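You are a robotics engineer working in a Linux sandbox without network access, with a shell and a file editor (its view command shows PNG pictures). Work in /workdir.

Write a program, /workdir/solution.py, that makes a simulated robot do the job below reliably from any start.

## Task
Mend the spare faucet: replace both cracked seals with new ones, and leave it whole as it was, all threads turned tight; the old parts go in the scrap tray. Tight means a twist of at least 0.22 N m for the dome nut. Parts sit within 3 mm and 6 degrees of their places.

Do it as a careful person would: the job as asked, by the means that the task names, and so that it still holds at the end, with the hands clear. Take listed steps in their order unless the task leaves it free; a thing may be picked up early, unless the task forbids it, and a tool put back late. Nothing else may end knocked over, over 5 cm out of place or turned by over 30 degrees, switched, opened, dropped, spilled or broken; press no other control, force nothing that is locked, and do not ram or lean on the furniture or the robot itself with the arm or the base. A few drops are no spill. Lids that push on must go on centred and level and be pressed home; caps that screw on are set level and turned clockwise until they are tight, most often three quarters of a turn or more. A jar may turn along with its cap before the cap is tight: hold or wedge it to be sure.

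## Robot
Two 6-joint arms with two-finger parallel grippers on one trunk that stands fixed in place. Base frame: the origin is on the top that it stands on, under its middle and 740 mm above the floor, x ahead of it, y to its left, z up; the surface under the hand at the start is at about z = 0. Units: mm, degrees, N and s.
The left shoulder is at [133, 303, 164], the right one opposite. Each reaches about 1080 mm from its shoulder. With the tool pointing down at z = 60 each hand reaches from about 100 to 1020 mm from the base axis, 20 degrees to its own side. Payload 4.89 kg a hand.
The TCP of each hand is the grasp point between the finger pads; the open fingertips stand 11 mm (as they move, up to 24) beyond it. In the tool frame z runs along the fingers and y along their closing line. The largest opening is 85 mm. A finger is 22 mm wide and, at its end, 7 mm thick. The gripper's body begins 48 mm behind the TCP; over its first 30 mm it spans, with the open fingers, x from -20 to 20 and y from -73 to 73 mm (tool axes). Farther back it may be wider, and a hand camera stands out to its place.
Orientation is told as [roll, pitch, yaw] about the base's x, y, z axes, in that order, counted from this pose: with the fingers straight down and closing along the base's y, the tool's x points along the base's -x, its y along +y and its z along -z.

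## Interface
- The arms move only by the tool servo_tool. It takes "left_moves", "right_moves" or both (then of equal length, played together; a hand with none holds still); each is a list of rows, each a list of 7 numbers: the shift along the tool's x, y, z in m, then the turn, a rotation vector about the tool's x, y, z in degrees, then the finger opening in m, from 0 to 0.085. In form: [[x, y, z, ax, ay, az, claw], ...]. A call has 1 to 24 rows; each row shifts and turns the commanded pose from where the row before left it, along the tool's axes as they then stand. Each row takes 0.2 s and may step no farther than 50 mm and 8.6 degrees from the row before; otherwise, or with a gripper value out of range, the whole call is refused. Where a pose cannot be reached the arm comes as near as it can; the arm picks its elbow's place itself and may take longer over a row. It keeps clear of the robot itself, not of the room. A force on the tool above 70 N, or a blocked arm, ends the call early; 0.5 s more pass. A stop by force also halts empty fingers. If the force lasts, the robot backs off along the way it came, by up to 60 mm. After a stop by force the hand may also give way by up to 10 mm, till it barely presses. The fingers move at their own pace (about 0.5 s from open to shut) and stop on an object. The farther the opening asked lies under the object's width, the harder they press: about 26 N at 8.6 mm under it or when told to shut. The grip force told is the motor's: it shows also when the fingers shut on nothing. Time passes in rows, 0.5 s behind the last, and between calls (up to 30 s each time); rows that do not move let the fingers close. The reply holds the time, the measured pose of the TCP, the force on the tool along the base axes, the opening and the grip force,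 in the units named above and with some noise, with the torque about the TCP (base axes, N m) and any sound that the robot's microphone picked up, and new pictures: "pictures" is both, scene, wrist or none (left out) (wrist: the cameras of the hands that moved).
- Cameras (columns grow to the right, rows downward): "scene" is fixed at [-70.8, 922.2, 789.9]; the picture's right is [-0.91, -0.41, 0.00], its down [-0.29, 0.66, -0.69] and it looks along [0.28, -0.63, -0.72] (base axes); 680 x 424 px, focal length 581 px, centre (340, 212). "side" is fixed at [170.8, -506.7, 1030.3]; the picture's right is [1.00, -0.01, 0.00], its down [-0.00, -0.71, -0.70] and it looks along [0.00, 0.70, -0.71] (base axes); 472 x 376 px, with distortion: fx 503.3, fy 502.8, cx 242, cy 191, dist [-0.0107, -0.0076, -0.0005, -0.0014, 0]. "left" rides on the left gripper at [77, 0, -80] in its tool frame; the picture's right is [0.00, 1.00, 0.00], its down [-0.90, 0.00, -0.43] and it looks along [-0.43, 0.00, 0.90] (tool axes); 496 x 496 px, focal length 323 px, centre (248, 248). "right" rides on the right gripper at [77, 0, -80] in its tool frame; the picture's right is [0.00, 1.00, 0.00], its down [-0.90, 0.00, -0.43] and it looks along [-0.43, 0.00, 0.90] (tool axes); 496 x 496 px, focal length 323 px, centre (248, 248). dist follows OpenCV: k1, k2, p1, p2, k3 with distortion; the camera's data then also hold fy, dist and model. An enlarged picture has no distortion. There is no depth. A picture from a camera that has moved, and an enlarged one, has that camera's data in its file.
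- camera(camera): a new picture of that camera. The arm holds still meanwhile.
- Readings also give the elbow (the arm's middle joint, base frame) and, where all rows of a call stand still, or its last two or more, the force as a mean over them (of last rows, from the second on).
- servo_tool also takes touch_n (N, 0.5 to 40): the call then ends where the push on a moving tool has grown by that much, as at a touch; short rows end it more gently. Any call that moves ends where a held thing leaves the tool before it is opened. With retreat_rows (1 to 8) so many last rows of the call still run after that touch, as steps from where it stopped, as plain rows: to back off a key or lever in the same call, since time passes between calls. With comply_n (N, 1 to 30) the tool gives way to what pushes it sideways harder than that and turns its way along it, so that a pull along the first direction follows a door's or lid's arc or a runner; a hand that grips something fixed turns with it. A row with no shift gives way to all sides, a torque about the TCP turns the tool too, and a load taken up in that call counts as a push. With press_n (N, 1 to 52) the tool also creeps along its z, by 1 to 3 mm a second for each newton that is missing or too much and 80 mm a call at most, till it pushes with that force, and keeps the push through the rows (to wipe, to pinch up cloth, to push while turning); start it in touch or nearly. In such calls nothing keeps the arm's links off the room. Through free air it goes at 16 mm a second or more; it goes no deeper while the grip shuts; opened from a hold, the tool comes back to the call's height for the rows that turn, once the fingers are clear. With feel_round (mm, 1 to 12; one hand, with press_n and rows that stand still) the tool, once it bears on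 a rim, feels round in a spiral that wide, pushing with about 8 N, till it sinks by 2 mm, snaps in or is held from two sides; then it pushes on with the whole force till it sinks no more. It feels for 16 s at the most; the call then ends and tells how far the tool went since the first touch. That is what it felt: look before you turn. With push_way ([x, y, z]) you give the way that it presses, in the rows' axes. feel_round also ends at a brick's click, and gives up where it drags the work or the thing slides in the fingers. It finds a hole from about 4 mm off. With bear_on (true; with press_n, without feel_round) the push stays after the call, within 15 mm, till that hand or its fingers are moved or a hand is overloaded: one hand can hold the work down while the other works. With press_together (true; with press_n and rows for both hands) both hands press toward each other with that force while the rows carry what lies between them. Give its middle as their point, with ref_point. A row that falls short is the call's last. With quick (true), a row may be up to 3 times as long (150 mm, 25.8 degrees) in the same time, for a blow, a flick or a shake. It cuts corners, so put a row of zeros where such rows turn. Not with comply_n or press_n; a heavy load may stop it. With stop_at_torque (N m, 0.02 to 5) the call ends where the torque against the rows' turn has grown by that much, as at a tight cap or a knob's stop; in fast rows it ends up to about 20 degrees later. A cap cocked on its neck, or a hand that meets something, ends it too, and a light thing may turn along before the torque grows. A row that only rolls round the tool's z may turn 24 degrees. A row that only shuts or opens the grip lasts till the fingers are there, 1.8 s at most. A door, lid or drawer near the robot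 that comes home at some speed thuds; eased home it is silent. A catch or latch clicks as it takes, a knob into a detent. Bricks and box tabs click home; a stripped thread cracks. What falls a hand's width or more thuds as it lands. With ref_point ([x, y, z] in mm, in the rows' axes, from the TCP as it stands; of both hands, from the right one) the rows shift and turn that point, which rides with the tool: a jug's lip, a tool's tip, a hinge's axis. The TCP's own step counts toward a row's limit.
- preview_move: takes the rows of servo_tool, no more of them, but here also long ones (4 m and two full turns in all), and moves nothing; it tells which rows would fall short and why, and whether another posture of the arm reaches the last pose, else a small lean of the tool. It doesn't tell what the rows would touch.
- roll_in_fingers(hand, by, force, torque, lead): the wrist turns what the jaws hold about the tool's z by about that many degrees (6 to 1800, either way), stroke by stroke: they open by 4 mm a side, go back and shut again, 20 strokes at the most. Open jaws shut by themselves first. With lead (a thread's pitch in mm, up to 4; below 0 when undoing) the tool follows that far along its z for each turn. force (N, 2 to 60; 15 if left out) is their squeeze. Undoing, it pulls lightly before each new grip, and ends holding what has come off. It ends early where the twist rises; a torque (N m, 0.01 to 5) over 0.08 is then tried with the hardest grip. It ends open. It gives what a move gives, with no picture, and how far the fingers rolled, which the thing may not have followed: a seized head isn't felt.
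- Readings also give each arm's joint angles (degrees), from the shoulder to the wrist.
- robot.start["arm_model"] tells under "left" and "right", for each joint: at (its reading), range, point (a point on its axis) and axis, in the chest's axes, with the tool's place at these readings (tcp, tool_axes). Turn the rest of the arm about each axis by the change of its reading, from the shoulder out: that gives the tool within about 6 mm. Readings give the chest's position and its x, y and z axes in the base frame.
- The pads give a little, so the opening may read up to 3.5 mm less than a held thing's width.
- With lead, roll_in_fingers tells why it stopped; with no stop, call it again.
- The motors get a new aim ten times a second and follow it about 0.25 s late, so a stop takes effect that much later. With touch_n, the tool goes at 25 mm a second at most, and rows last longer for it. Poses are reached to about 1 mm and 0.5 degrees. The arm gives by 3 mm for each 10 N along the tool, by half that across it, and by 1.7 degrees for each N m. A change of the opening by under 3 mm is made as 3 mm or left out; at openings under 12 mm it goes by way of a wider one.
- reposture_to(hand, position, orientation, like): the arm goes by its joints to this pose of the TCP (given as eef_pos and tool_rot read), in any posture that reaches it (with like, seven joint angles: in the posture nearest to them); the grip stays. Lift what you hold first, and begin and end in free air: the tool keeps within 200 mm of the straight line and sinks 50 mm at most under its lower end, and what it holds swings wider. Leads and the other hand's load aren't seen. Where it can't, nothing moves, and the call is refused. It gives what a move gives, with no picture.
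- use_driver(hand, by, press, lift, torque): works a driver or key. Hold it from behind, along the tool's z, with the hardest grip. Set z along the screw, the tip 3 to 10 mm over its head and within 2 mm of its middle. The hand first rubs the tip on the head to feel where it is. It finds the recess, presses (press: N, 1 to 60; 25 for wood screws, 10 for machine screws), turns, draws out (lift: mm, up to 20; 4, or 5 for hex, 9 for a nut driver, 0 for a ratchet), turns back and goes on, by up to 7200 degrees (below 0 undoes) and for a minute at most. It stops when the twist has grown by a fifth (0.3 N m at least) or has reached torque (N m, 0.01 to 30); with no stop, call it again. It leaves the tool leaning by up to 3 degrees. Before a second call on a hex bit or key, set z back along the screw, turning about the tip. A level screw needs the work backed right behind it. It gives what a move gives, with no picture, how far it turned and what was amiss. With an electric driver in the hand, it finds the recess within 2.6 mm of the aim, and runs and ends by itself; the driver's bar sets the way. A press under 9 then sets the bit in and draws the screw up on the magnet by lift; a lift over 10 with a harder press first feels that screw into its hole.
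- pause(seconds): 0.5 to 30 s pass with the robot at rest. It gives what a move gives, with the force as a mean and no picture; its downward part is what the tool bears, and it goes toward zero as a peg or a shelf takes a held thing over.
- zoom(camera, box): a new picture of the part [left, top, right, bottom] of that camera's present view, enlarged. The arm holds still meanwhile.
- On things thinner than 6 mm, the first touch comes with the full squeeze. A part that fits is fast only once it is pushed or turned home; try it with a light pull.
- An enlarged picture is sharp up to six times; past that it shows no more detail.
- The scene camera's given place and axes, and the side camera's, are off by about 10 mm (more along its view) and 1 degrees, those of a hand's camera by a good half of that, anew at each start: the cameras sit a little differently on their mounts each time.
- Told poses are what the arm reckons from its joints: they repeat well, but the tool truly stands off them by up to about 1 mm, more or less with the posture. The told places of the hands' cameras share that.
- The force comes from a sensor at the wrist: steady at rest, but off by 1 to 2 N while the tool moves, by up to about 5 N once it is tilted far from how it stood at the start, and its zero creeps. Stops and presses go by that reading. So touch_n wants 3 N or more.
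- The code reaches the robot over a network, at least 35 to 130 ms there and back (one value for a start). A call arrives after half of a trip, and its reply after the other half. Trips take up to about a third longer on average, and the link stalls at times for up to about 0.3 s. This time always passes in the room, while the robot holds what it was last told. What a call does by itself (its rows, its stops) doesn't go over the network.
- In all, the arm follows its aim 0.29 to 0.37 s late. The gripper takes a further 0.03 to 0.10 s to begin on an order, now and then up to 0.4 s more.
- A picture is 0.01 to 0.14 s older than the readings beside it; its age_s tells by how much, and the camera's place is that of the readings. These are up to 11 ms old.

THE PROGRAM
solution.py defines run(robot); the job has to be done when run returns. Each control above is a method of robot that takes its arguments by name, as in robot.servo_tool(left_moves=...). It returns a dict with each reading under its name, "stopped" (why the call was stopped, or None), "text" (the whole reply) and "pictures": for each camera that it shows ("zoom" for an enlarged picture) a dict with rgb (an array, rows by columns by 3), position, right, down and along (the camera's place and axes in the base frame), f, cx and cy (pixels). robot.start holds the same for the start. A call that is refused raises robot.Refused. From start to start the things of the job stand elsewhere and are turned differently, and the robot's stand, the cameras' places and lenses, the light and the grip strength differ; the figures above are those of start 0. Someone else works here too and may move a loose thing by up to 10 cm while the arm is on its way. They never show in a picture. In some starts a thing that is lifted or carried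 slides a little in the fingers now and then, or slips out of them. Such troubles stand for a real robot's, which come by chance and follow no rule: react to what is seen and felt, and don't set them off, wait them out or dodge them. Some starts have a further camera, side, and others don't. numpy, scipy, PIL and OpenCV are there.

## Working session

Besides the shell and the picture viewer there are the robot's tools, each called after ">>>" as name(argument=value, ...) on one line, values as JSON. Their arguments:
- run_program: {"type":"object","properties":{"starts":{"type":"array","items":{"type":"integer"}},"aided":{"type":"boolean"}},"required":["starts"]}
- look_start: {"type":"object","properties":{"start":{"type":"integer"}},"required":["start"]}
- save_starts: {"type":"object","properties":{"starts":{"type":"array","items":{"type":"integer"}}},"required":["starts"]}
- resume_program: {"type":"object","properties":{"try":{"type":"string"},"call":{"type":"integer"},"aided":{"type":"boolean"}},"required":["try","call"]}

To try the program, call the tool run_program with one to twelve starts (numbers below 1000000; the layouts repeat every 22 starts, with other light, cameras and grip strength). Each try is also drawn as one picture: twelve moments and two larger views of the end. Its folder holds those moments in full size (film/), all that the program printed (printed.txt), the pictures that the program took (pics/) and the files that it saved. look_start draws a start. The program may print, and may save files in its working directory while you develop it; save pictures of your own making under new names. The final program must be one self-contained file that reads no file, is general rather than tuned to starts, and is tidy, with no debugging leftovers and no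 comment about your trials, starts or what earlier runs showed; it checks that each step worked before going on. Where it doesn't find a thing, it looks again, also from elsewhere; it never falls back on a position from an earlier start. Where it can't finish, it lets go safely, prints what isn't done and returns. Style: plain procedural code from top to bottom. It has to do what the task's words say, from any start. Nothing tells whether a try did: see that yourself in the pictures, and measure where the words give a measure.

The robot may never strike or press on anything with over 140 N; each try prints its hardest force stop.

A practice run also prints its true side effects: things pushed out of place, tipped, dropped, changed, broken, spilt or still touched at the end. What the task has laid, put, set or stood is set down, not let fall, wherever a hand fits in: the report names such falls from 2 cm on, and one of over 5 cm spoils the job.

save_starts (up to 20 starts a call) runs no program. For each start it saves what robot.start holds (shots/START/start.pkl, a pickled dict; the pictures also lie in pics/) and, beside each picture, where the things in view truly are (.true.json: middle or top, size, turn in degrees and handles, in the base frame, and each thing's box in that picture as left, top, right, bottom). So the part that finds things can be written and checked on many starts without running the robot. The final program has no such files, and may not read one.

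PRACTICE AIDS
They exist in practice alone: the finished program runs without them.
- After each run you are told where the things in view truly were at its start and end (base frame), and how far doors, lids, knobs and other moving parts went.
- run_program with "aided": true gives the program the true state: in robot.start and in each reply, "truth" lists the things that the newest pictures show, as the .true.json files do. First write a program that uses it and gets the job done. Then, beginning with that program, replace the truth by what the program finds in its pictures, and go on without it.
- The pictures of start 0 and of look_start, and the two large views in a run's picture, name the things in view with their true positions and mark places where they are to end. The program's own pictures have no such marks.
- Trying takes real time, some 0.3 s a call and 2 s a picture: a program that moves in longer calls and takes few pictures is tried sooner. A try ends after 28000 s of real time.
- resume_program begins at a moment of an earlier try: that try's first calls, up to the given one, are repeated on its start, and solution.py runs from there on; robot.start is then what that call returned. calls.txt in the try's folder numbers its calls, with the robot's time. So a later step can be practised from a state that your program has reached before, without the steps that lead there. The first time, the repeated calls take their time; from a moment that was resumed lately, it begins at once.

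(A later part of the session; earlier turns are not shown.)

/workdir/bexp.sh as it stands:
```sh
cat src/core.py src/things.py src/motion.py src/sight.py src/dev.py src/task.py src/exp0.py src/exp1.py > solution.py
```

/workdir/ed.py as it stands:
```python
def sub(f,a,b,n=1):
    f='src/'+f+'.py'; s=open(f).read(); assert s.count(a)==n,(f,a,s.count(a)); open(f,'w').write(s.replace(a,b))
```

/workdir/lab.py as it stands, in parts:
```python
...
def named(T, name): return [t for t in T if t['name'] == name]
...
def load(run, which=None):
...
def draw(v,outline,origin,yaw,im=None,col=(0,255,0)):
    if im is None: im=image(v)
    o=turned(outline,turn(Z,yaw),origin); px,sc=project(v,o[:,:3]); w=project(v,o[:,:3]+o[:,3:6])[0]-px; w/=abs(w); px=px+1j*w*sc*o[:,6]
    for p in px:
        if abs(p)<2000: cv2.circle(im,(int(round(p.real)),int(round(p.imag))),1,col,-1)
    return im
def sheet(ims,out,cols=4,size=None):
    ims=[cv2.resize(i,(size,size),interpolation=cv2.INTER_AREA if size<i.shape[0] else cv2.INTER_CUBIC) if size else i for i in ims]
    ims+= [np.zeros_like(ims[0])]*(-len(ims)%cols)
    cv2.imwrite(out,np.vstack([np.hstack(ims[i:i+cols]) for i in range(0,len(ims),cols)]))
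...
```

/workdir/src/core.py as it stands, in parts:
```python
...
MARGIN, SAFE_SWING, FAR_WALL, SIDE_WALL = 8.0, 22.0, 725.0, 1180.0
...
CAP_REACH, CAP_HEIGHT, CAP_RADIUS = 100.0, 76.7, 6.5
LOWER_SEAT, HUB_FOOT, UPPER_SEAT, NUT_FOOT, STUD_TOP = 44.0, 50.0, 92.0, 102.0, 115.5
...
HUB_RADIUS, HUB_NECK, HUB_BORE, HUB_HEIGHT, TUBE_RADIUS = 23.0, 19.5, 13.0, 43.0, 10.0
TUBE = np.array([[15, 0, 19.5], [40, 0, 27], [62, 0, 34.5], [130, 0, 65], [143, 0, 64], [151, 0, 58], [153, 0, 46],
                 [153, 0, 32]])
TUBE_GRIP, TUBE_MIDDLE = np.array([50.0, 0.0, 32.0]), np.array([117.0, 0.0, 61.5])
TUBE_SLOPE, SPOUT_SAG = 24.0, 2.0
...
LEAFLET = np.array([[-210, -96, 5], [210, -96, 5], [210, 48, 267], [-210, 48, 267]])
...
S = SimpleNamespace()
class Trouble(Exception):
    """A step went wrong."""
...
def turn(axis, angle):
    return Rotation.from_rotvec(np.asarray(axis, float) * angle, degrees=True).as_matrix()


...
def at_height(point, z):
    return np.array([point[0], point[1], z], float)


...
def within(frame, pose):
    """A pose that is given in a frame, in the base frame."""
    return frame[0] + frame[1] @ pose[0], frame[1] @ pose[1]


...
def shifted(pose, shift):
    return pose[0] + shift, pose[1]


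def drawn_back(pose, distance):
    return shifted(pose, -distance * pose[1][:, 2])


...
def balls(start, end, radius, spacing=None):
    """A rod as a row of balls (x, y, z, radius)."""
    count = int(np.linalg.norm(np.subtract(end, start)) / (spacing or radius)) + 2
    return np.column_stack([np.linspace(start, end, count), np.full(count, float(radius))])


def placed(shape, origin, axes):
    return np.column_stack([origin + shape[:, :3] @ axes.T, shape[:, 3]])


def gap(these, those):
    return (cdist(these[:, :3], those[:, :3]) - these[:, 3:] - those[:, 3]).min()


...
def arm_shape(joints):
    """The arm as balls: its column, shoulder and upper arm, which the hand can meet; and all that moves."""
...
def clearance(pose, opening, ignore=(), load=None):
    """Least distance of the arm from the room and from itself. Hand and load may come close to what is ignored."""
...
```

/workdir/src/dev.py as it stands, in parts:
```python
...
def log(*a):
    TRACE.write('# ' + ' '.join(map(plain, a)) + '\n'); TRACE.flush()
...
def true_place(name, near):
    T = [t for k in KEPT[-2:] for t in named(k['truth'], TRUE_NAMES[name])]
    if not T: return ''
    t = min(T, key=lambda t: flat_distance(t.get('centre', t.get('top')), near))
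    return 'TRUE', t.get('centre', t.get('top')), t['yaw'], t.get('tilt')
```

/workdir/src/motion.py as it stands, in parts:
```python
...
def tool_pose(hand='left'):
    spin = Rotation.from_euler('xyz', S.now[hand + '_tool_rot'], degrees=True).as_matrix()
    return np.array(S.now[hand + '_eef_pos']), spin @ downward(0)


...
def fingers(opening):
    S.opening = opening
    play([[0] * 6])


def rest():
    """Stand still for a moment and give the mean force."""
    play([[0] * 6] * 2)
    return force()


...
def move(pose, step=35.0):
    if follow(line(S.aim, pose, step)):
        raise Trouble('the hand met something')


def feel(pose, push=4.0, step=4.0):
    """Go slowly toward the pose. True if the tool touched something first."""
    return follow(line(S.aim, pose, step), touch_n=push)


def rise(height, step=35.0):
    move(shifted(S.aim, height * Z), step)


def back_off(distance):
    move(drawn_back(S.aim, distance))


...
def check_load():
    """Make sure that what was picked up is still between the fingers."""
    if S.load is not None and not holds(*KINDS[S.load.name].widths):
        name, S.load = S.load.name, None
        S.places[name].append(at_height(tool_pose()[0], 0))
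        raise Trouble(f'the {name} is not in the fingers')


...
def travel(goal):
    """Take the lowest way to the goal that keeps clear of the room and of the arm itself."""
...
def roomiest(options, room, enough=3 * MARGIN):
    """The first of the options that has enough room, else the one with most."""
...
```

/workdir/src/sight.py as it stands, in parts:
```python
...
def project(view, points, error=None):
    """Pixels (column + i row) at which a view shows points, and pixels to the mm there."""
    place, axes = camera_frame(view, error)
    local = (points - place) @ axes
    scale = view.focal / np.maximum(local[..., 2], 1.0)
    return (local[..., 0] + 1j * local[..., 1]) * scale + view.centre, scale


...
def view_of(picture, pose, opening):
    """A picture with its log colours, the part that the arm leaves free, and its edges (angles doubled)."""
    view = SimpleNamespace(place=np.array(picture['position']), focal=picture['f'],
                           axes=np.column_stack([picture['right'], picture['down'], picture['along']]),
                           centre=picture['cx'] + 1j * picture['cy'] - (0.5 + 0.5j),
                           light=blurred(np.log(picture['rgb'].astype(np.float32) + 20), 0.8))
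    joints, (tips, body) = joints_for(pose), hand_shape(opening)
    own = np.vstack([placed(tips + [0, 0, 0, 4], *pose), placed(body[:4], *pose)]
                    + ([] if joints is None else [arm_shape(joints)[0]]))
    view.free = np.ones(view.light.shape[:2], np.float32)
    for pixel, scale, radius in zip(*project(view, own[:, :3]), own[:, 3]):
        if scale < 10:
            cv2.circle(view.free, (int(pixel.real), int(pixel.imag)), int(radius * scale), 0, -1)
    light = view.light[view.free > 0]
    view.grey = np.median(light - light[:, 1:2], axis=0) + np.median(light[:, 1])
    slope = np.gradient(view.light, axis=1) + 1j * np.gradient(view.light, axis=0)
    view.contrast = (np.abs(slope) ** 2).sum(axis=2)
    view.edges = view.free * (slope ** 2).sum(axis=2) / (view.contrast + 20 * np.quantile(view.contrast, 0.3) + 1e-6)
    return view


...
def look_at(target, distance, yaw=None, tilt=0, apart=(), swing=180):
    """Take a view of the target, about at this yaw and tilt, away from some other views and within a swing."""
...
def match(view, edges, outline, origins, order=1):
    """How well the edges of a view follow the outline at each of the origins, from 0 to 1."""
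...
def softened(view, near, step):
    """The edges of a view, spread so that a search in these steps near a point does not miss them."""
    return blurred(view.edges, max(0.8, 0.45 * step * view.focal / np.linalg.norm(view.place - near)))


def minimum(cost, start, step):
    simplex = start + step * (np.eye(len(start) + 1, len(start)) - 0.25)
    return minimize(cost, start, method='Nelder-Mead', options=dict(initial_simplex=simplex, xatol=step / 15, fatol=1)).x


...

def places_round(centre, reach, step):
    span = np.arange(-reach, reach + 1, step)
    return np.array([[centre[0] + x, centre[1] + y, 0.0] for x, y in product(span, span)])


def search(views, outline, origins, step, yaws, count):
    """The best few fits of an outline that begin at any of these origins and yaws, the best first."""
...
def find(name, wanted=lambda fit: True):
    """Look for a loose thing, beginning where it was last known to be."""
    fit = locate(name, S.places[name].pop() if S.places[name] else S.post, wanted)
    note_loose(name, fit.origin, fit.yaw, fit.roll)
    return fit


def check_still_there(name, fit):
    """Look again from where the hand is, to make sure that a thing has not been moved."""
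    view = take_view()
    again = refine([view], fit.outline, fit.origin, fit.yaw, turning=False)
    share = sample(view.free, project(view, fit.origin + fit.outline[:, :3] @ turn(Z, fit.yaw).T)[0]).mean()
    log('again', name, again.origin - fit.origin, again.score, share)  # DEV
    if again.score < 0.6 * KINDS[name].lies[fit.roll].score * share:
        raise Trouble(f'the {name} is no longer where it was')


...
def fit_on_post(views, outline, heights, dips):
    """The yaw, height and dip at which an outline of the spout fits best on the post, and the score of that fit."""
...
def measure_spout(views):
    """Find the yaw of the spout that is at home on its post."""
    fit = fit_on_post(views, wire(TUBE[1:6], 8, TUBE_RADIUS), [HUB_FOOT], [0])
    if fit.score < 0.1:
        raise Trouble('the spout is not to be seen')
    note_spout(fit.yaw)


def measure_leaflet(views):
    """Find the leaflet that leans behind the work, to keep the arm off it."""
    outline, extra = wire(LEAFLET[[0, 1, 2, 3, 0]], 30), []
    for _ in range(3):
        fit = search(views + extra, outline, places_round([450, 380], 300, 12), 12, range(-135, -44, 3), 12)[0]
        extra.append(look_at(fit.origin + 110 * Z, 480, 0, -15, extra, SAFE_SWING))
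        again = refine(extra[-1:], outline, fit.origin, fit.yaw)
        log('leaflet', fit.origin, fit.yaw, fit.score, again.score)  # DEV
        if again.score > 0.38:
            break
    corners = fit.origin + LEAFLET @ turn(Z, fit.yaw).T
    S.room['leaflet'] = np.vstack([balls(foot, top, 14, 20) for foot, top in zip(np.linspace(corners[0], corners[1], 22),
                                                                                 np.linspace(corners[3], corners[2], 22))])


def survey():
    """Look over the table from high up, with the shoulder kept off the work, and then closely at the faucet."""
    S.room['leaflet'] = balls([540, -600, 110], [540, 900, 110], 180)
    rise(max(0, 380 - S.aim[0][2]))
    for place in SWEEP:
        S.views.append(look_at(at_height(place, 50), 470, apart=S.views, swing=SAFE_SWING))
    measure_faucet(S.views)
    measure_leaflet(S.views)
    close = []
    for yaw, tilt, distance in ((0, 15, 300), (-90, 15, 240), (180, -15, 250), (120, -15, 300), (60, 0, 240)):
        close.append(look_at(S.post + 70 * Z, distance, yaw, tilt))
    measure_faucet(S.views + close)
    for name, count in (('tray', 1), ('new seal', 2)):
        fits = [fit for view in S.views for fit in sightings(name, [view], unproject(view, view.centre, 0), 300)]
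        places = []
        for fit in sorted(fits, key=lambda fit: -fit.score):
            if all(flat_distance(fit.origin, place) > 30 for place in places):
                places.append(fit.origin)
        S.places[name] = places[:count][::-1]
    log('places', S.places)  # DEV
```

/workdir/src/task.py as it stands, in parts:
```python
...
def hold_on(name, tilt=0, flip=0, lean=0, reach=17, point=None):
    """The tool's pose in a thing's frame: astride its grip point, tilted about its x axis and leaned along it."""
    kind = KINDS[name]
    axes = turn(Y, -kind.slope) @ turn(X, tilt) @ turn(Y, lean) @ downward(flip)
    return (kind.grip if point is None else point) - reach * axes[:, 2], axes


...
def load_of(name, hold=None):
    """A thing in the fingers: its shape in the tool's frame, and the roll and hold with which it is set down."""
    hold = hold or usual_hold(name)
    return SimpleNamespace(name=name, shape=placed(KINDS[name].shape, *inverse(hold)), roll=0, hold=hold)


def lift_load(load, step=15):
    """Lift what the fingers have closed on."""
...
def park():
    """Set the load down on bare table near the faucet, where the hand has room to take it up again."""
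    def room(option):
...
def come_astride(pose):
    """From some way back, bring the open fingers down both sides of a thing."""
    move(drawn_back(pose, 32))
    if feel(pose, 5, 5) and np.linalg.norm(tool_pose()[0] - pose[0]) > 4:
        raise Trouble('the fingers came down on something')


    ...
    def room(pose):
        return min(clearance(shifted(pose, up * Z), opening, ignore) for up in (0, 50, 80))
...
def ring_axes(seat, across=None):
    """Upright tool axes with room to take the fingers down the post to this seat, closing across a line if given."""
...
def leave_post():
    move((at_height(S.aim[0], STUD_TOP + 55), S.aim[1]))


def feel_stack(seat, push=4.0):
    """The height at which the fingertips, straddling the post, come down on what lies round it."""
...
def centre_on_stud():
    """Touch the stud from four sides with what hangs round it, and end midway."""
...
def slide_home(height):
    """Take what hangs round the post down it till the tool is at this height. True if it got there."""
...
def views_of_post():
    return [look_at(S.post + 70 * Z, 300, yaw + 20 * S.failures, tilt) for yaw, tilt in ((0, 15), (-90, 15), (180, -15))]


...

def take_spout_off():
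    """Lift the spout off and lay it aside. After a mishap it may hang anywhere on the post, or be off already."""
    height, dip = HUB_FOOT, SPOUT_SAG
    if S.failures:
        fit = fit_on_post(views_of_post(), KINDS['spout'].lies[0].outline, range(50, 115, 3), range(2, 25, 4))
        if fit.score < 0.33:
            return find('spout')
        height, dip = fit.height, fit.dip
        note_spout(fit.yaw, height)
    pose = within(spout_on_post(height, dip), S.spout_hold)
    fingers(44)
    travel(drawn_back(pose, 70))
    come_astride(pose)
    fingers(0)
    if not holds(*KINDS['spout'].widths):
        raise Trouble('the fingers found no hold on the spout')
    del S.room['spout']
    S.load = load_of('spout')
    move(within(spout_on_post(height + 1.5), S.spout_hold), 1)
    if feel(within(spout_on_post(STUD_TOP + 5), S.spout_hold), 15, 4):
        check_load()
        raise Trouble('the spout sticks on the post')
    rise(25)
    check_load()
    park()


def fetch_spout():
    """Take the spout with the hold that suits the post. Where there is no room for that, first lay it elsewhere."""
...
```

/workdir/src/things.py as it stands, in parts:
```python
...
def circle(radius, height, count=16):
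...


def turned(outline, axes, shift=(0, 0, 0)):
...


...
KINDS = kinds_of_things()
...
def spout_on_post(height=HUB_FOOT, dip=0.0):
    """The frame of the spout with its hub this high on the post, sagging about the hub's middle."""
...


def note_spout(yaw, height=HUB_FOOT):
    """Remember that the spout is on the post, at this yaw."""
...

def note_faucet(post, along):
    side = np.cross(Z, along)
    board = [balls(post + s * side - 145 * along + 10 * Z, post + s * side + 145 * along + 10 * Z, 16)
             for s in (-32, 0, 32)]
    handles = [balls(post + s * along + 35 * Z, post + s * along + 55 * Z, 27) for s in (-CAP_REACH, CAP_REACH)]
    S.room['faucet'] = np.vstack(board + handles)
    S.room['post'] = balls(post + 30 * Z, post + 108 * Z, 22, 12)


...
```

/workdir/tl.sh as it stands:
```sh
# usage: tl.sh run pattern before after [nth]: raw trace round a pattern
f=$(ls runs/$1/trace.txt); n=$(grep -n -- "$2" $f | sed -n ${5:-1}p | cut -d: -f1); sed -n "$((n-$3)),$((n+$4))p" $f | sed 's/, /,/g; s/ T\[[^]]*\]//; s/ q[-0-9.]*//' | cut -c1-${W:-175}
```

>>> run_program(starts=[143,144], aided=true)

```text
start 143: the program ran to its end; ended at 486 s after 312 calls; force stops 0; side effects: none; picture: runs/075_start143/film.png
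truly, at the start (base frame, mm): seal middle [345.0, 178.0, 5.0], turned 90.0 degrees; swivel spout middle [226.0, 555.0, 89.0], turned -114.0 degrees; seal middle [392.0, 404.0, 5.0], turned 3.0 degrees; dome nut middle [255.0, 620.0, 115.0], turned -90.0 degrees; cracked seal middle [255.0, 620.0, 97.0], turned -90.0 degrees; fix scrap top [184.0, 312.0, 4.0], turned -84.0 degrees; vent cap middle [315.0, -75.0, 8.0], turned -90.0 degrees; spares block middle [250.0, 145.0, 10.0], turned -90.0 degrees; seedling pot middle [313.0, -155.0, 24.0], turned -90.0 degrees; seedling pot middle [240.0, -115.0, 24.0], turned -90.0 degrees; leaflet middle [571.0, 325.0, 133.0], turned -96.0 degrees; seedling pot middle [240.0, -195.0, 24.0], turned -90.0 degrees; seedling pot middle [313.0, -235.0, 24.0], turned -90.0 degrees; pot deck middle [435.0, -225.0, 13.0], turned -90.0 degrees
truly, at the end (base frame, mm): seal middle [345.0, 178.0, 5.0], turned 90.0 degrees; swivel spout middle [453.0, 885.0, 28.0], turned 29.0 degrees; seal middle [392.0, 404.0, 5.0], turned 3.0 degrees; dome nut middle [419.0, 664.0, 14.0], turned 27.0 degrees; cracked seal middle [255.0, 620.0, 49.0], turned -78.0 degrees; cracked seal middle [192.0, 291.0, 9.0], turned -75.0 degrees; fix scrap top [184.0, 312.0, 4.0], turned -84.0 degrees; leaflet middle [630.0, -400.0, 133.0], turned -90.0 degrees; seedling pot middle [313.0, -235.0, 24.0], turned -90.0 degrees; propagator trough middle [270.0, -440.0, 30.0], turned -90.0 degrees; seedling pot middle [240.0, -275.0, 24.0], turned -90.0 degrees; pot deck middle [435.0, -225.0, 13.0], turned -90.0 degrees
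[1. 0. 0.] [(-8.7, [(11, 87.0, -88.0)]), (-8.4, [(11, 88.0, -88.0)]), (-8.4, [(11, 88.0, -88.0)]), (7.9, [(6, 84.0, -88.0)]), (7.9, [(6, 84.0, -88.0)]), (8.5, [(6, 85.0, -88.0)])]
[0. 1. 0.] [(-8.7, [(10, 109.0, -88.0)]), (-8.4, [(9, 108.0, -88.0)]), (-7.9, [(9, 107.0, -88.0)]), (8.0, [(8, 103.0, -88.0)]), (8.0, [(8, 103.0, -88.0)]), (8.7, [(8, 105.0, -88.0)])]
[1. 0. 0.] [(-8.5, [(10, 86.0, -88.0)]), (-8.5, [(10, 86.0, -88.0)]), (-7.8, [(10, 86.0, -88.0)]), (8.2, [(7, 83.0, -88.0)]), (8.2, [(7, 83.0, -88.0)]), (8.5, [(7, 84.0, -88.0)])]
[0. 1. 0.] [(-8.7, [(9, 108.0, -88.0)]), (-8.7, [(9, 107.0, -88.0)]), (-8.2, [(9, 106.0, -88.0)]), (8.1, [(8, 104.0, -88.0)]), (7.9, [(8, 103.0, -87.0)]), (9.1, [(9, 107.0, -88.0)])]
The faucet is mended.

start 144: the program ran to its end; ended at 637 s after 405 calls; force stops 0; side effects: none; picture: runs/075_start144/film.png
truly, at the start (base frame, mm): seal middle [175.0, 320.0, 5.0], turned 129.0 degrees; swivel spout middle [226.0, 455.0, 89.0], turned -114.0 degrees; seal middle [31.0, 171.0, 5.0], turned -10.0 degrees; dome nut middle [255.0, 520.0, 115.0], turned -90.0 degrees; cracked seal middle [255.0, 520.0, 97.0], turned -90.0 degrees; fix scrap top [312.0, 261.0, 4.0], turned -94.0 degrees; leaflet middle [598.0, 294.0, 133.0], turned -84.0 degrees; spares block middle [250.0, 45.0, 10.0], turned -90.0 degrees; scrap tray middle [312.0, 261.0, 11.0], turned -94.0 degrees; vent cap middle [315.0, -175.0, 8.0], turned -90.0 degrees
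truly, at the end (base frame, mm): seal middle [175.0, 320.0, 5.0], turned 129.0 degrees; swivel spout middle [548.0, 706.0, 28.0], turned -31.0 degrees; seal middle [31.0, 171.0, 5.0], turned -10.0 degrees; dome nut middle [428.0, 620.0, 14.0], turned -49.0 degrees; cracked seal middle [255.0, 520.0, 49.0], turned -72.0 degrees; cracked seal middle [318.0, 237.0, 9.0], turned -22.0 degrees; fix scrap top [312.0, 261.0, 4.0], turned -94.0 degrees; seedling pot middle [313.0, -335.0, 24.0], turned -90.0 degrees; seedling pot middle [313.0, -255.0, 24.0], turned -90.0 degrees; pot deck middle [435.0, -325.0, 13.0], turned -90.0 degrees; seedling pot middle [240.0, -375.0, 24.0], turned -90.0 degrees; seedling pot middle [240.0, -295.0, 24.0], turned -90.0 degrees; leaflet middle [598.0, 294.0, 133.0], turned -84.0 degrees; leaflet middle [629.0, -500.0, 133.0], turned -90.0 degrees
Trying to measure: the arm would touch something
Trying to measure: the arm would touch something
Trying to measure: the arm would touch something
Trying to measure: the arm would touch something
Trying to measure: the arm would touch something
Not done: measure
```

```bash
cd /workdir && cp -r src old3 && python3 - <<'E'
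from ed import sub
sub('things','''def way_to_lie(outline, score, dip=0.0, height=0.0, onto=0, tilts=(0, 0)):
    """The outline and the least score of its fit; the dip of the thing's x axis and the height of its origin; and
    for a fallen thing the roll to bring it to, with the tilts of the hand that takes it up and sets it down."""
    return SimpleNamespace(outline=np.vstack(outline), score=score, dip=dip, height=height, onto=onto, tilts=tilts)''',
'''def way_to_lie(outline, score, dip=0.0, height=0.0, onto=0, tilts=(0, 0), cant=0.0):
    """The outline and the least score of its fit; the dip of the thing's x axis, its cant about that axis and the
    height of its origin; and for a fallen thing the roll to bring it to, with the tilts of the hand that takes it
    up and sets it down."""
    return SimpleNamespace(outline=np.vstack(outline), score=score, dip=dip, height=height, onto=onto, tilts=tilts,
                           cant=cant)''',1)
sub('things',"circle(HUB_BORE, HUB_HEIGHT)], 0.38, 13, 5.2)","circle(HUB_BORE, HUB_HEIGHT)], 0.38, 12.5, 5.2, cant=-2)",1)
sub('things',"turn(Y, lie.dip) @ turn(X, roll)","turn(Y, lie.dip) @ turn(X, roll + lie.cant)",1)
sub('task','''    over = within(spout_on_post(STUD_TOP + 6, 1.5), S.spout_hold)''','''    over = within(spout_on_post(STUD_TOP + 6), S.spout_hold)''',1)
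sub('task','''    if not slide_home(HUB_FOOT + S.spout_hold[0][2]):
        raise Trouble('the spout does not go home')
    check_load()
    S.load = None
    note_spout(S.spout_yaw)
    fingers(44)
    back_off(75)
''','''    short = slide_home(HUB_FOOT + S.spout_hold[0][2])
    check_load()
    if short > 38:
        raise Trouble('the spout sticks on the post')
    S.load = None
    note_spout(S.spout_yaw, HUB_FOOT + max(short, 0))
    fingers(44)
    back_off(75)
    if short > 3.5:
        press_spout_home()
''',1)
sub('task','''def put_spout_on():''','''def press_spout_home():
    """A spout that has cocked on the post slides on when it is pressed on its hub."""
    over = at_height(S.post, STUD_TOP + 60), ring_axes(UPPER_SEAT)
    travel(over)
    top = feel_stack(UPPER_SEAT, 12)
    leave_post()
    if top > HUB_FOOT + HUB_HEIGHT + 2.5:
        raise Trouble('the spout does not go home')
    note_spout(S.spout_yaw)


def put_spout_on():''',1)
sub('task','''    """Take what hangs round the post down it till the tool is at this height. True if it got there."""
    for push in (5, 6, 9, 12):
        feel((at_height(S.aim[0], height - 3), S.aim[1]), push, 3.5)
        log('slid to', tool_pose()[0][2] - height)  # DEV
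        if tool_pose()[0][2] < height + 3.5:
            return True
        rise(3)
        centre_on_stud()
    return False
''','''    """Take what hangs round the post down it till the tool is at this height, and tell how far short it ends."""
    for push in (5, 6, 9, 12):
        feel((at_height(S.aim[0], height - 3), S.aim[1]), push, 3.5)
        short = tool_pose()[0][2] - height
        log('slid to', short)  # DEV
        if short < 3.5:
            break
        rise(3)
        centre_on_stud()
    return short
''',1)
E
cat > src/exp1.py <<'E'


def insert_with(error):
    def step():
        nominal = S.spout_hold
        if S.failures:
            take_spout_off()
        fetch_spout()
        real = globals()['fetch_spout']
        globals()['fetch_spout'] = lambda: None
        middle = HUB_HEIGHT / 2 * Z
        spin = turn(error, 1)
        S.spout_hold = middle + spin @ (nominal[0] - middle), spin @ nominal[1]
        failures, S.failures = S.failures, 0
        try:
            put_spout_on()
        finally:
            S.spout_hold = nominal
            globals()['fetch_spout'] = real
        print(error, [(t['centre'], t['tilt'], t['yaw']) for t in named(S.robot.camera(camera='left').get('truth', []), 'swivel spout')])
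    return 'insert %s' % (error,), step


off = ('off', take_spout_off)
JOB = JOB[:12] + (insert_with((0, 0, 0)), off, insert_with((4, 0, 0)), off, insert_with((0, 4, 0)), off, insert_with((0, -4, 0)), off, insert_with((-3, 3, 0)), off, insert_with((0, 0, 0)))
E
sh bexp.sh
```

```text
(no output)
```

>>> run_program(starts=[143,148], aided=true)

```text
start 143: the program ran to its end; ended at 1355 s after 843 calls; force stops 0; side effects: none; picture: runs/076_start143/film.png
truly, at the start (base frame, mm): seal middle [345.0, 178.0, 5.0], turned 90.0 degrees; swivel spout middle [226.0, 555.0, 89.0], turned -114.0 degrees; seal middle [392.0, 404.0, 5.0], turned 3.0 degrees; dome nut middle [255.0, 620.0, 115.0], turned -90.0 degrees; cracked seal middle [255.0, 620.0, 97.0], turned -90.0 degrees; fix scrap top [184.0, 312.0, 4.0], turned -84.0 degrees; vent cap middle [315.0, -75.0, 8.0], turned -90.0 degrees; spares block middle [250.0, 145.0, 10.0], turned -90.0 degrees; seedling pot middle [313.0, -155.0, 24.0], turned -90.0 degrees; seedling pot middle [240.0, -115.0, 24.0], turned -90.0 degrees; leaflet middle [571.0, 325.0, 133.0], turned -96.0 degrees; seedling pot middle [240.0, -195.0, 24.0], turned -90.0 degrees; seedling pot middle [313.0, -235.0, 24.0], turned -90.0 degrees; pot deck middle [435.0, -225.0, 13.0], turned -90.0 degrees
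truly, at the end (base frame, mm): seal middle [345.0, 178.0, 5.0], turned 90.0 degrees; swivel spout middle [256.0, 548.0, 87.0], turned -89.0 degrees; seal middle [255.0, 620.0, 49.0], turned 1.0 degrees; dome nut middle [418.0, 663.0, 14.0], turned 24.0 degrees; cracked seal middle [186.0, 337.0, 9.0], turned -50.0 degrees; cracked seal middle [191.0, 292.0, 9.0], turned -45.0 degrees; fix scrap top [184.0, 312.0, 4.0], turned -84.0 degrees; scrap tray middle [184.0, 312.0, 11.0], turned -84.0 degrees; leaflet middle [630.0, -400.0, 133.0], turned -90.0 degrees; seedling pot middle [313.0, -235.0, 24.0], turned -90.0 degrees; leaflet middle [571.0, 325.0, 133.0], turned -96.0 degrees; propagator trough middle [270.0, -440.0, 30.0], turned -90.0 degrees; seedling pot middle [240.0, -275.0, 24.0], turned -90.0 degrees; pot deck middle [435.0, -225.0, 13.0], turned -90.0 degrees
(0, 0, 0) [([255.0, 548.0, 87.0], 2, -90.0)]
(4, 0, 0) [([258.0, 548.0, 87.0], 2, -88.0)]
(0, 4, 0) [([266.0, 549.0, 87.0], 2, -81.0)]
Trying to insert (0, -4, 0): the spout is not in the fingers
(0, -4, 0) [([258.0, 548.0, 87.0], 2, -88.0)]
(-3, 3, 0) [([255.0, 548.0, 87.0], 2, -90.0)]
(0, 0, 0) [([256.0, 548.0, 87.0], 2, -89.0)]
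The faucet is mended.

start 148: the program ran to its end; ended at 913 s after 501 calls; force stops 0; side effects: none; picture: runs/076_start148/film.png
truly, at the start (base frame, mm): seal middle [323.0, 191.0, 5.0], turned 120.0 degrees; swivel spout middle [226.0, 455.0, 89.0], turned -114.0 degrees; seal middle [162.0, 50.0, 5.0], turned 6.0 degrees; dome nut middle [255.0, 520.0, 115.0], turned -90.0 degrees; cracked seal middle [255.0, 520.0, 97.0], turned -90.0 degrees; fix scrap top [181.0, 221.0, 4.0], turned 165.0 degrees; spares block middle [250.0, 45.0, 10.0], turned -90.0 degrees; vent cap middle [315.0, -175.0, 8.0], turned -90.0 degrees; leaflet middle [550.0, 307.0, 133.0], turned -77.0 degrees; scrap tray middle [181.0, 221.0, 11.0], turned 165.0 degrees; seedling pot middle [240.0, -215.0, 24.0], turned -90.0 degrees; seedling pot middle [313.0, -255.0, 24.0], turned -90.0 degrees
truly, at the end (base frame, mm): seal middle [323.0, 191.0, 5.0], turned 120.0 degrees; swivel spout middle [464.0, 745.0, 28.0], turned 0.0 degrees; seal middle [255.0, 520.0, 49.0], turned 14.0 degrees; dome nut middle [428.0, 618.0, 14.0], turned -49.0 degrees; cracked seal middle [203.0, 210.0, 9.0], turned -25.0 degrees; fix scrap top [181.0, 221.0, 4.0], turned 165.0 degrees; seedling pot middle [313.0, -335.0, 24.0], turned -90.0 degrees; seedling pot middle [313.0, -255.0, 24.0], turned -90.0 degrees; pot deck middle [435.0, -325.0, 13.0], turned -90.0 degrees; seedling pot middle [240.0, -375.0, 24.0], turned -90.0 degrees; seedling pot middle [240.0, -295.0, 24.0], turned -90.0 degrees; leaflet middle [630.0, -500.0, 133.0], turned -90.0 degrees
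(0, 0, 0) [([306.0, 470.0, 87.0], 2, -45.0)]
Trying to insert (4, 0, 0): the arm would touch something
Trying to insert (4, 0, 0): the arm would touch something
Trying to insert (4, 0, 0): the arm would touch something
Trying to insert (4, 0, 0): the arm would touch something
Trying to insert (4, 0, 0): the arm would touch something
Not done: insert (4, 0, 0); off; insert (0, 4, 0); off; insert (0, -4, 0); off; insert (-3, 3, 0); off; insert (0, 0, 0)
```

```bash
cd /workdir && for r in runs/076_*; do echo $r; grep "^# slid to\|^# held\|^# stack\|^# == \(ins\|off\)\|TROUBLE" $r/trace.txt | sed -n '/== ins/,$p' | sed 's/.*tilt: \([0-9]*\).*foot_top_z: \(.*\)}]/TILT \1 \2/; s/# //; s/slid to //' | tr '\n' ';' | sed 's/== ins/\n/g'; echo; done; grep -n "TROUBLE" runs/076_start148/trace.txt | head -2; W=200 sh tl.sh 076_start148 TROUBLE 8 1
```

```text
runs/076_start143

ert (0, 0, 0) 0 525.80;TILT 4 [112.00, 205.00];22.60;23.00;22.70;23.00;stack 94.46;== off 0 629.90;
ert (4, 0, 0) 0 657.50;TILT 4 [120.00, 201.00];21.75;17.65;8.85;11.75;stack 93.26;== off 0 760.20;
ert (0, 4, 0) 0 785.80;TILT 4 [112.00, 201.00];41.14;40.94;24.74;25.34;stack 94.46;== off 0 893.80;
ert (0, -4, 0) 0 922.50;TROUBLE the spout is not in the fingers [283.3, 930.4, 84.1];
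ert (0, -4, 0) 1 960.50;TILT 4 [123.00, 207.00];23.36;16.76;7.36;8.76;stack 93.16;== off 0 1096.60;
ert (-3, 3, 0) 0 1123.40;TILT 5 [111.00, 202.00];25.97;26.47;26.77;27.07;stack 93.26;== off 0 1222.70;
ert (0, 0, 0) 0 1250.20;TILT 3 [116.00, 202.00];14.90;15.30;15.00;14.40;stack 94.46;
runs/076_start148

ert (0, 0, 0) 0 457.00;TILT 0 [121.00, 199.00];0.20;== off 0 519.20;
ert (4, 0, 0) 0 546.80;TROUBLE the arm would touch something [487.2, 825.4, 84.3];
ert (4, 0, 0) 1 595.80;TROUBLE the arm would touch something [441.4, 747.4, 84.5];
ert (4, 0, 0) 2 676.50;TROUBLE the arm would touch something [486.4, 826.2, 84.5];
ert (4, 0, 0) 3 757.10;TROUBLE the arm would touch something [443.7, 747.0, 84.2];
ert (4, 0, 0) 4 835.10;TROUBLE the arm would touch something [485.5, 825.2, 84.8];
433:# TROUBLE the arm would touch something [487.2, 825.4, 84.3]
485:# TROUBLE the arm would touch something [441.4, 747.4, 84.5]
568.4 p[494.3,827.2,65.9] r[-2.1,12.3,0.9] F[-1.0,1.7,-0.4] w54.0/0.0 e[0.4,0.3,0.3]  
570.5 p[487.4,825.3,33.9] r[-2.1,12.3,0.9] F[-1.4,1.5,-0.3] w54.0/0.0 e[0.4,-0.4,-0.5] {'touch_n': 5} 
571.6 p[487.4,825.4,34.1] r[-2.1,12.3,0.8] F[-1.2,1.3,-0.5] w20.8/18.6 e[0.4,-0.3,-0.3]  
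572.7 p[487.4,825.4,34.1] r[-2.1,12.3,0.8] F[-1.4,1.5,-0.3] w30.4/0.0 e[0.4,-0.3,-0.3]  
574.1 p[487.4,825.4,34.2] r[-2.1,12.3,0.8] F[-1.4,1.4,-0.5] w20.8/18.1 e[0.4,-0.3,-0.2]  
575.2 p[487.4,825.4,34.1] r[-2.1,12.3,0.8] F[-1.2,1.3,-0.9] w27.3/0.0 e[0.4,-0.3,-0.3]  
576.3 p[487.4,825.3,34.2] r[-2.1,12.3,0.8] F[-1.2,1.0,-0.6] w20.8/38.7 e[0.4,-0.4,-0.2]  
578.1 p[487.2,825.4,84.3] r[-2.1,12.3,0.8] F[-0.2,1.5,-2.7] w20.8/38.8 e[0.2,-0.3,-0.1]  
# TROUBLE the arm would touch something [487.2,825.4,84.3]
583.0 p[487.8,825.2,185.1] r[-2.1,12.4,0.8] F[-1.0,1.4,-3.7] w20.8/38.7 e[0.8,-0.5,-0.4] {'touch_n': 25} 
```

```bash
cd /workdir && python3 - <<'E'
from ed import sub
sub('task','''    if top > HUB_FOOT + HUB_HEIGHT + 2.5:
        raise Trouble('the spout does not go home')
    note_spout(S.spout_yaw)
''','''    if top > HUB_FOOT + HUB_HEIGHT + 3.5:
        raise Trouble('the spout does not go home')
    measure_spout(views_of_post())
''',1)
E
cat > t13.py <<'E'
from lab import *
def refine_freely(views, outline, frame, step):
    middle = outline[:, :3].mean(axis=0)
    outline = turned(outline, np.eye(3), -middle)
    def pose(x):
        return frame[0] + frame[1] @ middle + x[:3], frame[1] @ turn(x[3:] * [3, 1, 1], 1)
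    def score(x):
        origin, axes = pose(x)
        return np.mean([match(view, edges, turned(outline, axes), origin) for view, edges in zip(views, fields)])
    best = np.zeros(6)
    for size in np.geomspace(step, 2, 3):
        fields = [softened(view, frame[0], size) for view in views]
        best = minimum(lambda x: -score(x), best, size)
    origin, axes = pose(best)
    return score(best), (origin - axes @ middle, axes)
if __name__ == '__main__':
    K,V=load('runs/074_start147',(19,20,21,22,23,24,27))
    S.post=at_height(S.room['post'][0],0)
    views=[V[i] for i in (19,20,21)]
    out=KINDS['spout'].lies[94].outline
    for roll in (94,-94):
        axes=turn(Z,-19)@turn(Y,17)@turn(X,roll); o=np.array([312,438,38])-axes@[71,0,39]
        t=time.time(); s,f=refine_freely(views,out,(o,axes),8)
        print(roll,round(s,2),f[0],Rotation.from_matrix(f[1]).as_euler('ZYX',degrees=True),f[0]+f[1]@[71,0,39],time.time()-t)
        if roll==94: F=f
    ims=[draw(v,turned(out,F[1]),F[0],0) for v in V if v is not None][:6]
    sheet(ims,'o.png',3)
E
python3 t13.py
```

```text
94 0.35 [260.8 496.6  64. ] [-16.8  19.3  99. ] [311.9 441.   34.8] 0.13533282279968262
-94 0.18 [272.  462.7  -6.7] [-44.7  10.1 -18.2] [334.9 417.6  17.2] 0.1719503402709961
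```

```bash
cd /workdir && cat > t14.py <<'E'
from t13 import *
def fallen(views, verbose=True):
    kind, fits = KINDS['spout'], []
    for (roll, lie), dip in product(kind.lies.items(), range(-22, 31, 13)):
        axes = turn(Y, dip) @ turn(X, roll)
        body = placed(kind.shape, 0 * Z, axes)
        foot = -at_height(axes @ lie.outline[:, :3].mean(axis=0), (body[:, 2] - body[:, 3]).min())
        for fit in search(views, turned(lie.outline, axes, foot), places_round(S.post, 180, 9), 9, range(0, 360, 10), 3):
            s, f = refine_freely(views, lie.outline, within((fit.origin, turn(Z, fit.yaw)), (foot, axes)), 6)
            fits.append((s, fit.score, roll, dip, f))
    fits.sort(key=lambda f: -f[0])
    for s, s0, roll, dip, f in fits[:8]:
        print(round(s,2), round(s0,2), roll, dip, f[0], Rotation.from_matrix(f[1]).as_euler('ZYX',degrees=True), f[0]+f[1]@[71,0,39])
    return fits
if __name__ == '__main__':
    K,V=load('runs/074_start147',(19,20,21,22,23,24,27))
    S.post=at_height(S.room['post'][0],0)
    for idx in ((19,20,21),(19,21,22,27)):
        t=time.time(); fallen([V[i] for i in idx]); print(time.time()-t)
E
python3 t14.py
```

```text
0.35 0.23 94 4 [260.9 496.6  63.8] [-16.8  19.3  99.1] [312.  441.   34.6]
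0.35 0.31 94 17 [260.8 496.6  63.9] [-16.8  19.3  99. ] [311.9 441.   34.7]
0.35 0.32 0 4 [287.4 465.2  -8.2] [88.1  2.8 -1.1] [289.  538.   27.3]
0.35 0.3 0 -9 [287.4 466.7 -11.2] [87.6  0.6 -1.9] [289.  538.1  27. ]
0.34 0.32 0 17 [287.3 467.  -11.8] [87.6  0.2 -1.9] [289.  538.1  27. ]
0.34 0.29 0 -22 [291.  470.  -15.9] [ 84.6  -0.5 -11.6] [289.8 541.1  22.9]
0.34 0.3 0 30 [288.  465.   -9.1] [88.1  3.4 -2.2] [288.9 538.2  25.6]
0.32 0.27 0 -22 [292.6 647.6 -27.2] [-86.8  -0.3   9.8] [290.  576.5  11.6]
31.43433141708374
0.46 0.3 94 -9 [260.8 496.8  65. ] [-16.7  18.7  98.8] [312.3 441.1  36.6]
0.45 0.34 94 4 [261.2 496.7  64.7] [-17.   19.1  99.5] [312.2 441.   35.5]
0.45 0.42 94 17 [260.8 496.7  64.4] [-16.8  18.7  98.8] [312.3 441.   36.1]
0.45 0.36 94 30 [260.9 496.7  64.8] [-16.8  18.8  99.1] [312.2 441.   36.1]
0.43 0.34 0 4 [262.6 525.3  18.8] [-32.8  26.8  50. ] [309.1 459.8   9.1]
0.41 0.36 0 30 [243.8 494.9  48.6] [-40.7  37.7  -3.6] [306.  444.5  36. ]
0.4 0.29 0 -22 [374.5 379.4 -48.3] [144.2 -25.3  18.6] [342.5 417.9  15.4]
0.4 0.34 0 -9 [373.5 376.6 -41.2] [145.4 -23.3  24. ] [340.4 418.6  19.6]
42.717047691345215
```

```bash
cd /workdir && python3 - <<'E'
from ed import sub
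sub('things','''    S.room['faucet'] = np.vstack(board + handles)''','''    deck = balls(post - CAP_REACH * along + 13 * Z, post + CAP_REACH * along + 13 * Z, 26, 12)
    S.room['faucet'] = np.vstack([*board, *handles, deck])''',1)
sub('sight','''    """A picture with its log colours, the part that the arm leaves free, and its edges (angles doubled)."""''',
'''    """A picture with its log colours, the part that arm and leaflet leave free, and its edges (angles doubled)."""''',1)
sub('sight','''    own = np.vstack([placed(tips + [0, 0, 0, 4], *pose), placed(body[:4], *pose)]
                    + ([] if joints is None else [arm_shape(joints)[0]]))
    view.free = np.ones(view.light.shape[:2], np.float32)
    for pixel, scale, radius in zip(*project(view, own[:, :3]), own[:, 3]):
''','''    cover = np.vstack([placed(tips + [0, 0, 0, 4], *pose), placed(body[:4], *pose)]
                      + ([] if joints is None else [arm_shape(joints)[0]])
                      + [ball for ball in S.room.get('leaflet', ()) if ball[2] > 30])
    view.free = np.ones(view.light.shape[:2], np.float32)
    for pixel, scale, radius in zip(*project(view, cover[:, :3]), cover[:, 3]):
''',1)
sub('sight','''    corners = fit.origin + LEAFLET @ turn(Z, fit.yaw).T
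    S.room['leaflet'] = np.vstack([balls(foot, top, 14, 20) for foot, top in zip(np.linspace(corners[0], corners[1], 22),
                                                                                 np.linspace(corners[3], corners[2], 22))])
''','''    corners = fit.origin + LEAFLET @ turn(Z, fit.yaw).T
    S.room['leaflet'] = np.vstack([balls(*ends, 14, 20) for ends in np.linspace(corners[[0, 3]], corners[[1, 2]], 22)])
    del S.room['unseen']
''',1)
sub('sight','''    S.room['leaflet'] = balls([540, -600, 110], [540, 900, 110], 180)
''','''    S.room.pop('leaflet', None)
    S.room['unseen'] = balls([540, -600, 110], [540, 900, 110], 180)
''',1)
sub('sight','''def places_round(centre, reach, step):''','''def refine_freely(views, outline, frame):
    """Shift and turn an outline in all directions, from a frame to the one where it fits best."""
    def moved(x):
        axes = frame[1] @ turn(x[3:] * [3, 1, 1], 1)
        return frame[0] + x[:3] + (frame[1] - axes) @ outline[:, :3].mean(axis=0), axes

    def score(x):
        origin, axes = moved(x)
        return np.mean([match(view, edges, turned(outline, axes), origin) for view, edges in zip(views, fields)])
    best = np.zeros(6)
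    for size in (7, 4, 2):
        fields = [softened(view, frame[0], size) for view in views]
        best = minimum(lambda x: -score(x), best, size)
    return SimpleNamespace(frame=moved(best), outline=outline, score=score(best))


def places_round(centre, reach, step):''',1)
sub('sight','''def check_still_there(name, fit):''','''def fit_fallen_spout(views):
    """The best fit of a spout that lies anyhow on or against the faucet, or None."""
    def is_possible(fit):
        body = placed(kind.shape, *fit.frame)
        return -8 < (body[:, 2] - body[:, 3]).min() < 45 and gap(body, faucet) > -12
    kind, faucet, fits = KINDS['spout'], np.vstack([S.room['faucet'], S.room['post']]), []
    for (roll, lie), dip in product(kind.lies.items(), (-12, 6, 24)):
        axes = turn(Y, dip) @ turn(X, roll)
        body = placed(kind.shape, 0 * Z, axes)
        foot = -at_height(body.mean(axis=0), (body[:, 2] - body[:, 3]).min())
        for rough in search(views, turned(lie.outline, axes, foot), places_round(S.post, 180, 9), 9, range(0, 360, 10), 4):
            fits.append(refine_freely(views, lie.outline, within((rough.origin, turn(Z, rough.yaw)), (foot, axes))))
    return max(filter(is_possible, fits), key=lambda fit: fit.score, default=None)


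def check_still_there(name, fit):''',1)
sub('task','''def take_spout_off():
    """Lift the spout off and lay it aside. After a mishap it may hang anywhere on the post, or be off already."""
    height, dip = HUB_FOOT, SPOUT_SAG
    if S.failures:
        fit = fit_on_post(views_of_post(), KINDS['spout'].lies[0].outline, range(50, 115, 3), range(2, 25, 4))
        if fit.score < 0.33:
            return find('spout')
''','''def retrieve_spout(fit):
    """Take a spout that has fallen onto the faucet by its tube, and lay it on the table. False if it is not there."""
    def room(hold):
        return min(clearance(drawn_back(within(fit.frame, hold), back), 36) for back in (0, 30, 60))
    middle, close = fit.frame[0] + fit.frame[1] @ TUBE[2], []
    for tilt in (0, -15, 15):
        close.append(look_at(middle, 280, None, tilt, close))
    fit = refine_freely(close, fit.outline, fit.frame)
    log('fallen close', fit.score, fit.frame[0], Rotation.from_matrix(fit.frame[1]).as_euler('ZYX', degrees=True), true_place('spout', middle))  # DEV
    if fit.score < 0.33:
        return False
    roll = max(KINDS['spout'].lies, key=lambda roll: turn(X, roll)[2] @ fit.frame[1][2])
    hold = roomiest([hold_on('spout', tilt - roll, flip, lean, 12, point) for tilt in (0, 20, -20, 40, -40)
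                     for point in np.linspace(TUBE_GRIP, TUBE_MIDDLE, 5) for lean in (0, 20, -20) for flip in (0, 180)],
                    room, MARGIN)
    fingers(36)
    travel(drawn_back(within(fit.frame, hold), 60))
    come_astride(within(fit.frame, hold))
    fingers(0)
    load = load_of('spout', hold)
    load.roll = roll
    lift_load(load, 8)
    park()
    return True


def take_spout_off():
    """Lift the spout off and lay it aside. After a mishap it may hang anywhere on the post, or be off already."""
    height, dip = HUB_FOOT, SPOUT_SAG
    if S.failures:
        S.room.pop('spout', None)
        fingers(85)
        views = views_of_post()
        fit = fit_on_post(views, KINDS['spout'].lies[0].outline, range(50, 115, 3), range(2, 25, 4))
        fallen = fit_fallen_spout(views)
        log('fallen', fallen and (fallen.score, fallen.frame[0], Rotation.from_matrix(fallen.frame[1]).as_euler('ZYX', degrees=True)), true_place('spout', S.post))  # DEV
        if fallen and fallen.score > max(0.28, fit.score) and retrieve_spout(fallen):
            return
        if fit.score < 0.33:
            return find('spout')
''',1)
E
cat > t14.py <<'E'
from lab import *
K,V=load('runs/074_start147',(19,20,21,22,23,24,27))
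S.post=at_height(S.room['post'][0],0); note_faucet(S.post,Y)
for idx in ((19,20,21),):
    t=time.time(); f=fit_fallen_spout([V[i] for i in idx]); print(f.score,f.frame[0],time.time()-t)
E
python3 t14.py
```

```text
0.35417540892401855 [260.9 496.6  63.7] 19.654539585113525
```

```bash
cd /workdir && python3 - <<'E'
from ed import sub
sub('task','''        S.room.pop('spout', None)
        fingers(85)
''','''        fingers(85)
''',1)
sub('task','''        return False
    roll = max(KINDS''','''        return False
    S.room.pop('spout', None)
    roll = max(KINDS''',1)
E
cat > src/exp1.py <<'E'


def drop_at(height, offset):
    def step():
        if S.failures:
            return take_spout_off()
        fetch_spout()
        S.spout_yaw = S.lift_yaw
        over = shifted(within(spout_on_post(height), S.spout_hold), np.array([*offset, 0.]))
        travel(shifted(over, 25 * Z))
        move(over, 15)
        fingers(50)
        rest()
        try:
            check_load()
        finally:
            print(height, offset, [(t['centre'], t['tilt'], t['yaw']) for t in named(S.robot.camera(camera='left').get('truth', []), 'swivel spout')])
    return 'drop %s' % (height,), step


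JOB = JOB[:10] + tuple(drop_at(*a) for a in ((122, (0, 0)), (128, (6, 0)), (135, (-6, 3)), (145, (3, 8)), (125, (0, -8)), (140, (15, 10))))
E
sh bexp.sh
```

```text
(no output)
```

>>> run_program(starts=[147,143], aided=true)

```text
start 147: the program ran to its end; ended at 1732 s after 695 calls; force stops 6, the hardest at 70 N; side effects: none; picture: runs/077_start147/film.png
truly, at the start (base frame, mm): seal middle [347.0, 113.0, 5.0], turned -28.0 degrees; swivel spout middle [226.0, 455.0, 89.0], turned -114.0 degrees; seal middle [103.0, 179.0, 5.0], turned -150.0 degrees; dome nut middle [255.0, 520.0, 115.0], turned -90.0 degrees; fix scrap top [164.0, 304.0, 4.0], turned -179.0 degrees; spares block middle [250.0, 45.0, 10.0], turned -90.0 degrees; leaflet middle [587.0, 252.0, 133.0], turned -99.0 degrees
truly, at the end (base frame, mm): seal middle [347.0, 113.0, 5.0], turned -28.0 degrees; swivel spout middle [476.0, 714.0, 17.0], turned 42.0 degrees; seal middle [103.0, 179.0, 5.0], turned -150.0 degrees; dome nut middle [420.0, 564.0, 14.0], turned -79.0 degrees; cracked seal middle [186.0, 300.0, 9.0], turned -17.0 degrees; fix scrap top [164.0, 304.0, 4.0], turned -179.0 degrees; seedling pot middle [313.0, -335.0, 24.0], turned -90.0 degrees; seedling pot middle [313.0, -255.0, 24.0], turned -90.0 degrees; pot deck middle [435.0, -325.0, 13.0], turned -90.0 degrees; seedling pot middle [240.0, -375.0, 24.0], turned -90.0 degrees; seedling pot middle [240.0, -295.0, 24.0], turned -90.0 degrees; leaflet middle [629.0, -500.0, 133.0], turned -90.0 degrees
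Trying to drop 122: the spout is not in the fingers
128 (6, 0) [([313.0, 446.0, 38.0], 101, -13.0)]
Trying to drop 128: the spout is not in the fingers
Trying to drop 135: there is no room for the hand
Trying to drop 145: the spout is not in the fingers
Trying to drop 125: there is no room for the hand
Trying to drop 140: the hand met something on its way
The faucet is mended.

start 143: the program ran to its end; ended at 1808 s after 757 calls; force stops 0; side effects: none; picture: runs/077_start143/film.png
truly, at the start (base frame, mm): seal middle [345.0, 178.0, 5.0], turned 90.0 degrees; swivel spout middle [226.0, 555.0, 89.0], turned -114.0 degrees; seal middle [392.0, 404.0, 5.0], turned 3.0 degrees; dome nut middle [255.0, 620.0, 115.0], turned -90.0 degrees; cracked seal middle [255.0, 620.0, 97.0], turned -90.0 degrees; fix scrap top [184.0, 312.0, 4.0], turned -84.0 degrees; vent cap middle [315.0, -75.0, 8.0], turned -90.0 degrees; spares block middle [250.0, 145.0, 10.0], turned -90.0 degrees; seedling pot middle [313.0, -155.0, 24.0], turned -90.0 degrees; seedling pot middle [240.0, -115.0, 24.0], turned -90.0 degrees; leaflet middle [571.0, 325.0, 133.0], turned -96.0 degrees; seedling pot middle [240.0, -195.0, 24.0], turned -90.0 degrees; seedling pot middle [313.0, -235.0, 24.0], turned -90.0 degrees; pot deck middle [435.0, -225.0, 13.0], turned -90.0 degrees
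truly, at the end (base frame, mm): seal middle [345.0, 178.0, 5.0], turned 90.0 degrees; swivel spout middle [328.0, 914.0, 17.0], turned 50.0 degrees; seal middle [406.0, 395.0, 5.0], turned 15.0 degrees; dome nut middle [419.0, 664.0, 14.0], turned 27.0 degrees; cracked seal middle [191.0, 292.0, 9.0], turned -49.0 degrees; fix scrap top [184.0, 312.0, 4.0], turned -84.0 degrees; leaflet middle [630.0, -400.0, 133.0], turned -90.0 degrees; seedling pot middle [313.0, -235.0, 24.0], turned -90.0 degrees; propagator trough middle [270.0, -440.0, 30.0], turned -90.0 degrees; seedling pot middle [240.0, -275.0, 24.0], turned -90.0 degrees; pot deck middle [435.0, -225.0, 13.0], turned -90.0 degrees
Trying to take the spout off: the spout is not in the fingers
122 (0, 0) [([263.0, 546.0, 110.0], 7, -84.0)]
Trying to drop 122: the spout is not in the fingers
128 (6, 0) [([394.0, 487.0, 17.0], 94, -139.0)]
Trying to drop 128: the spout is not in the fingers
Trying to drop 135: the spout does not stay upright
Trying to drop 135: there is no room for the hand
145 (3, 8) [([431.0, 490.0, 17.0], 94, -121.0)]
Trying to drop 145: the spout is not in the fingers
Trying to drop 125: the spout does not stay upright
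Trying to drop 140: the spout does not stay upright
Trying to drop 140: there is no room for the hand
The faucet is mended.
```

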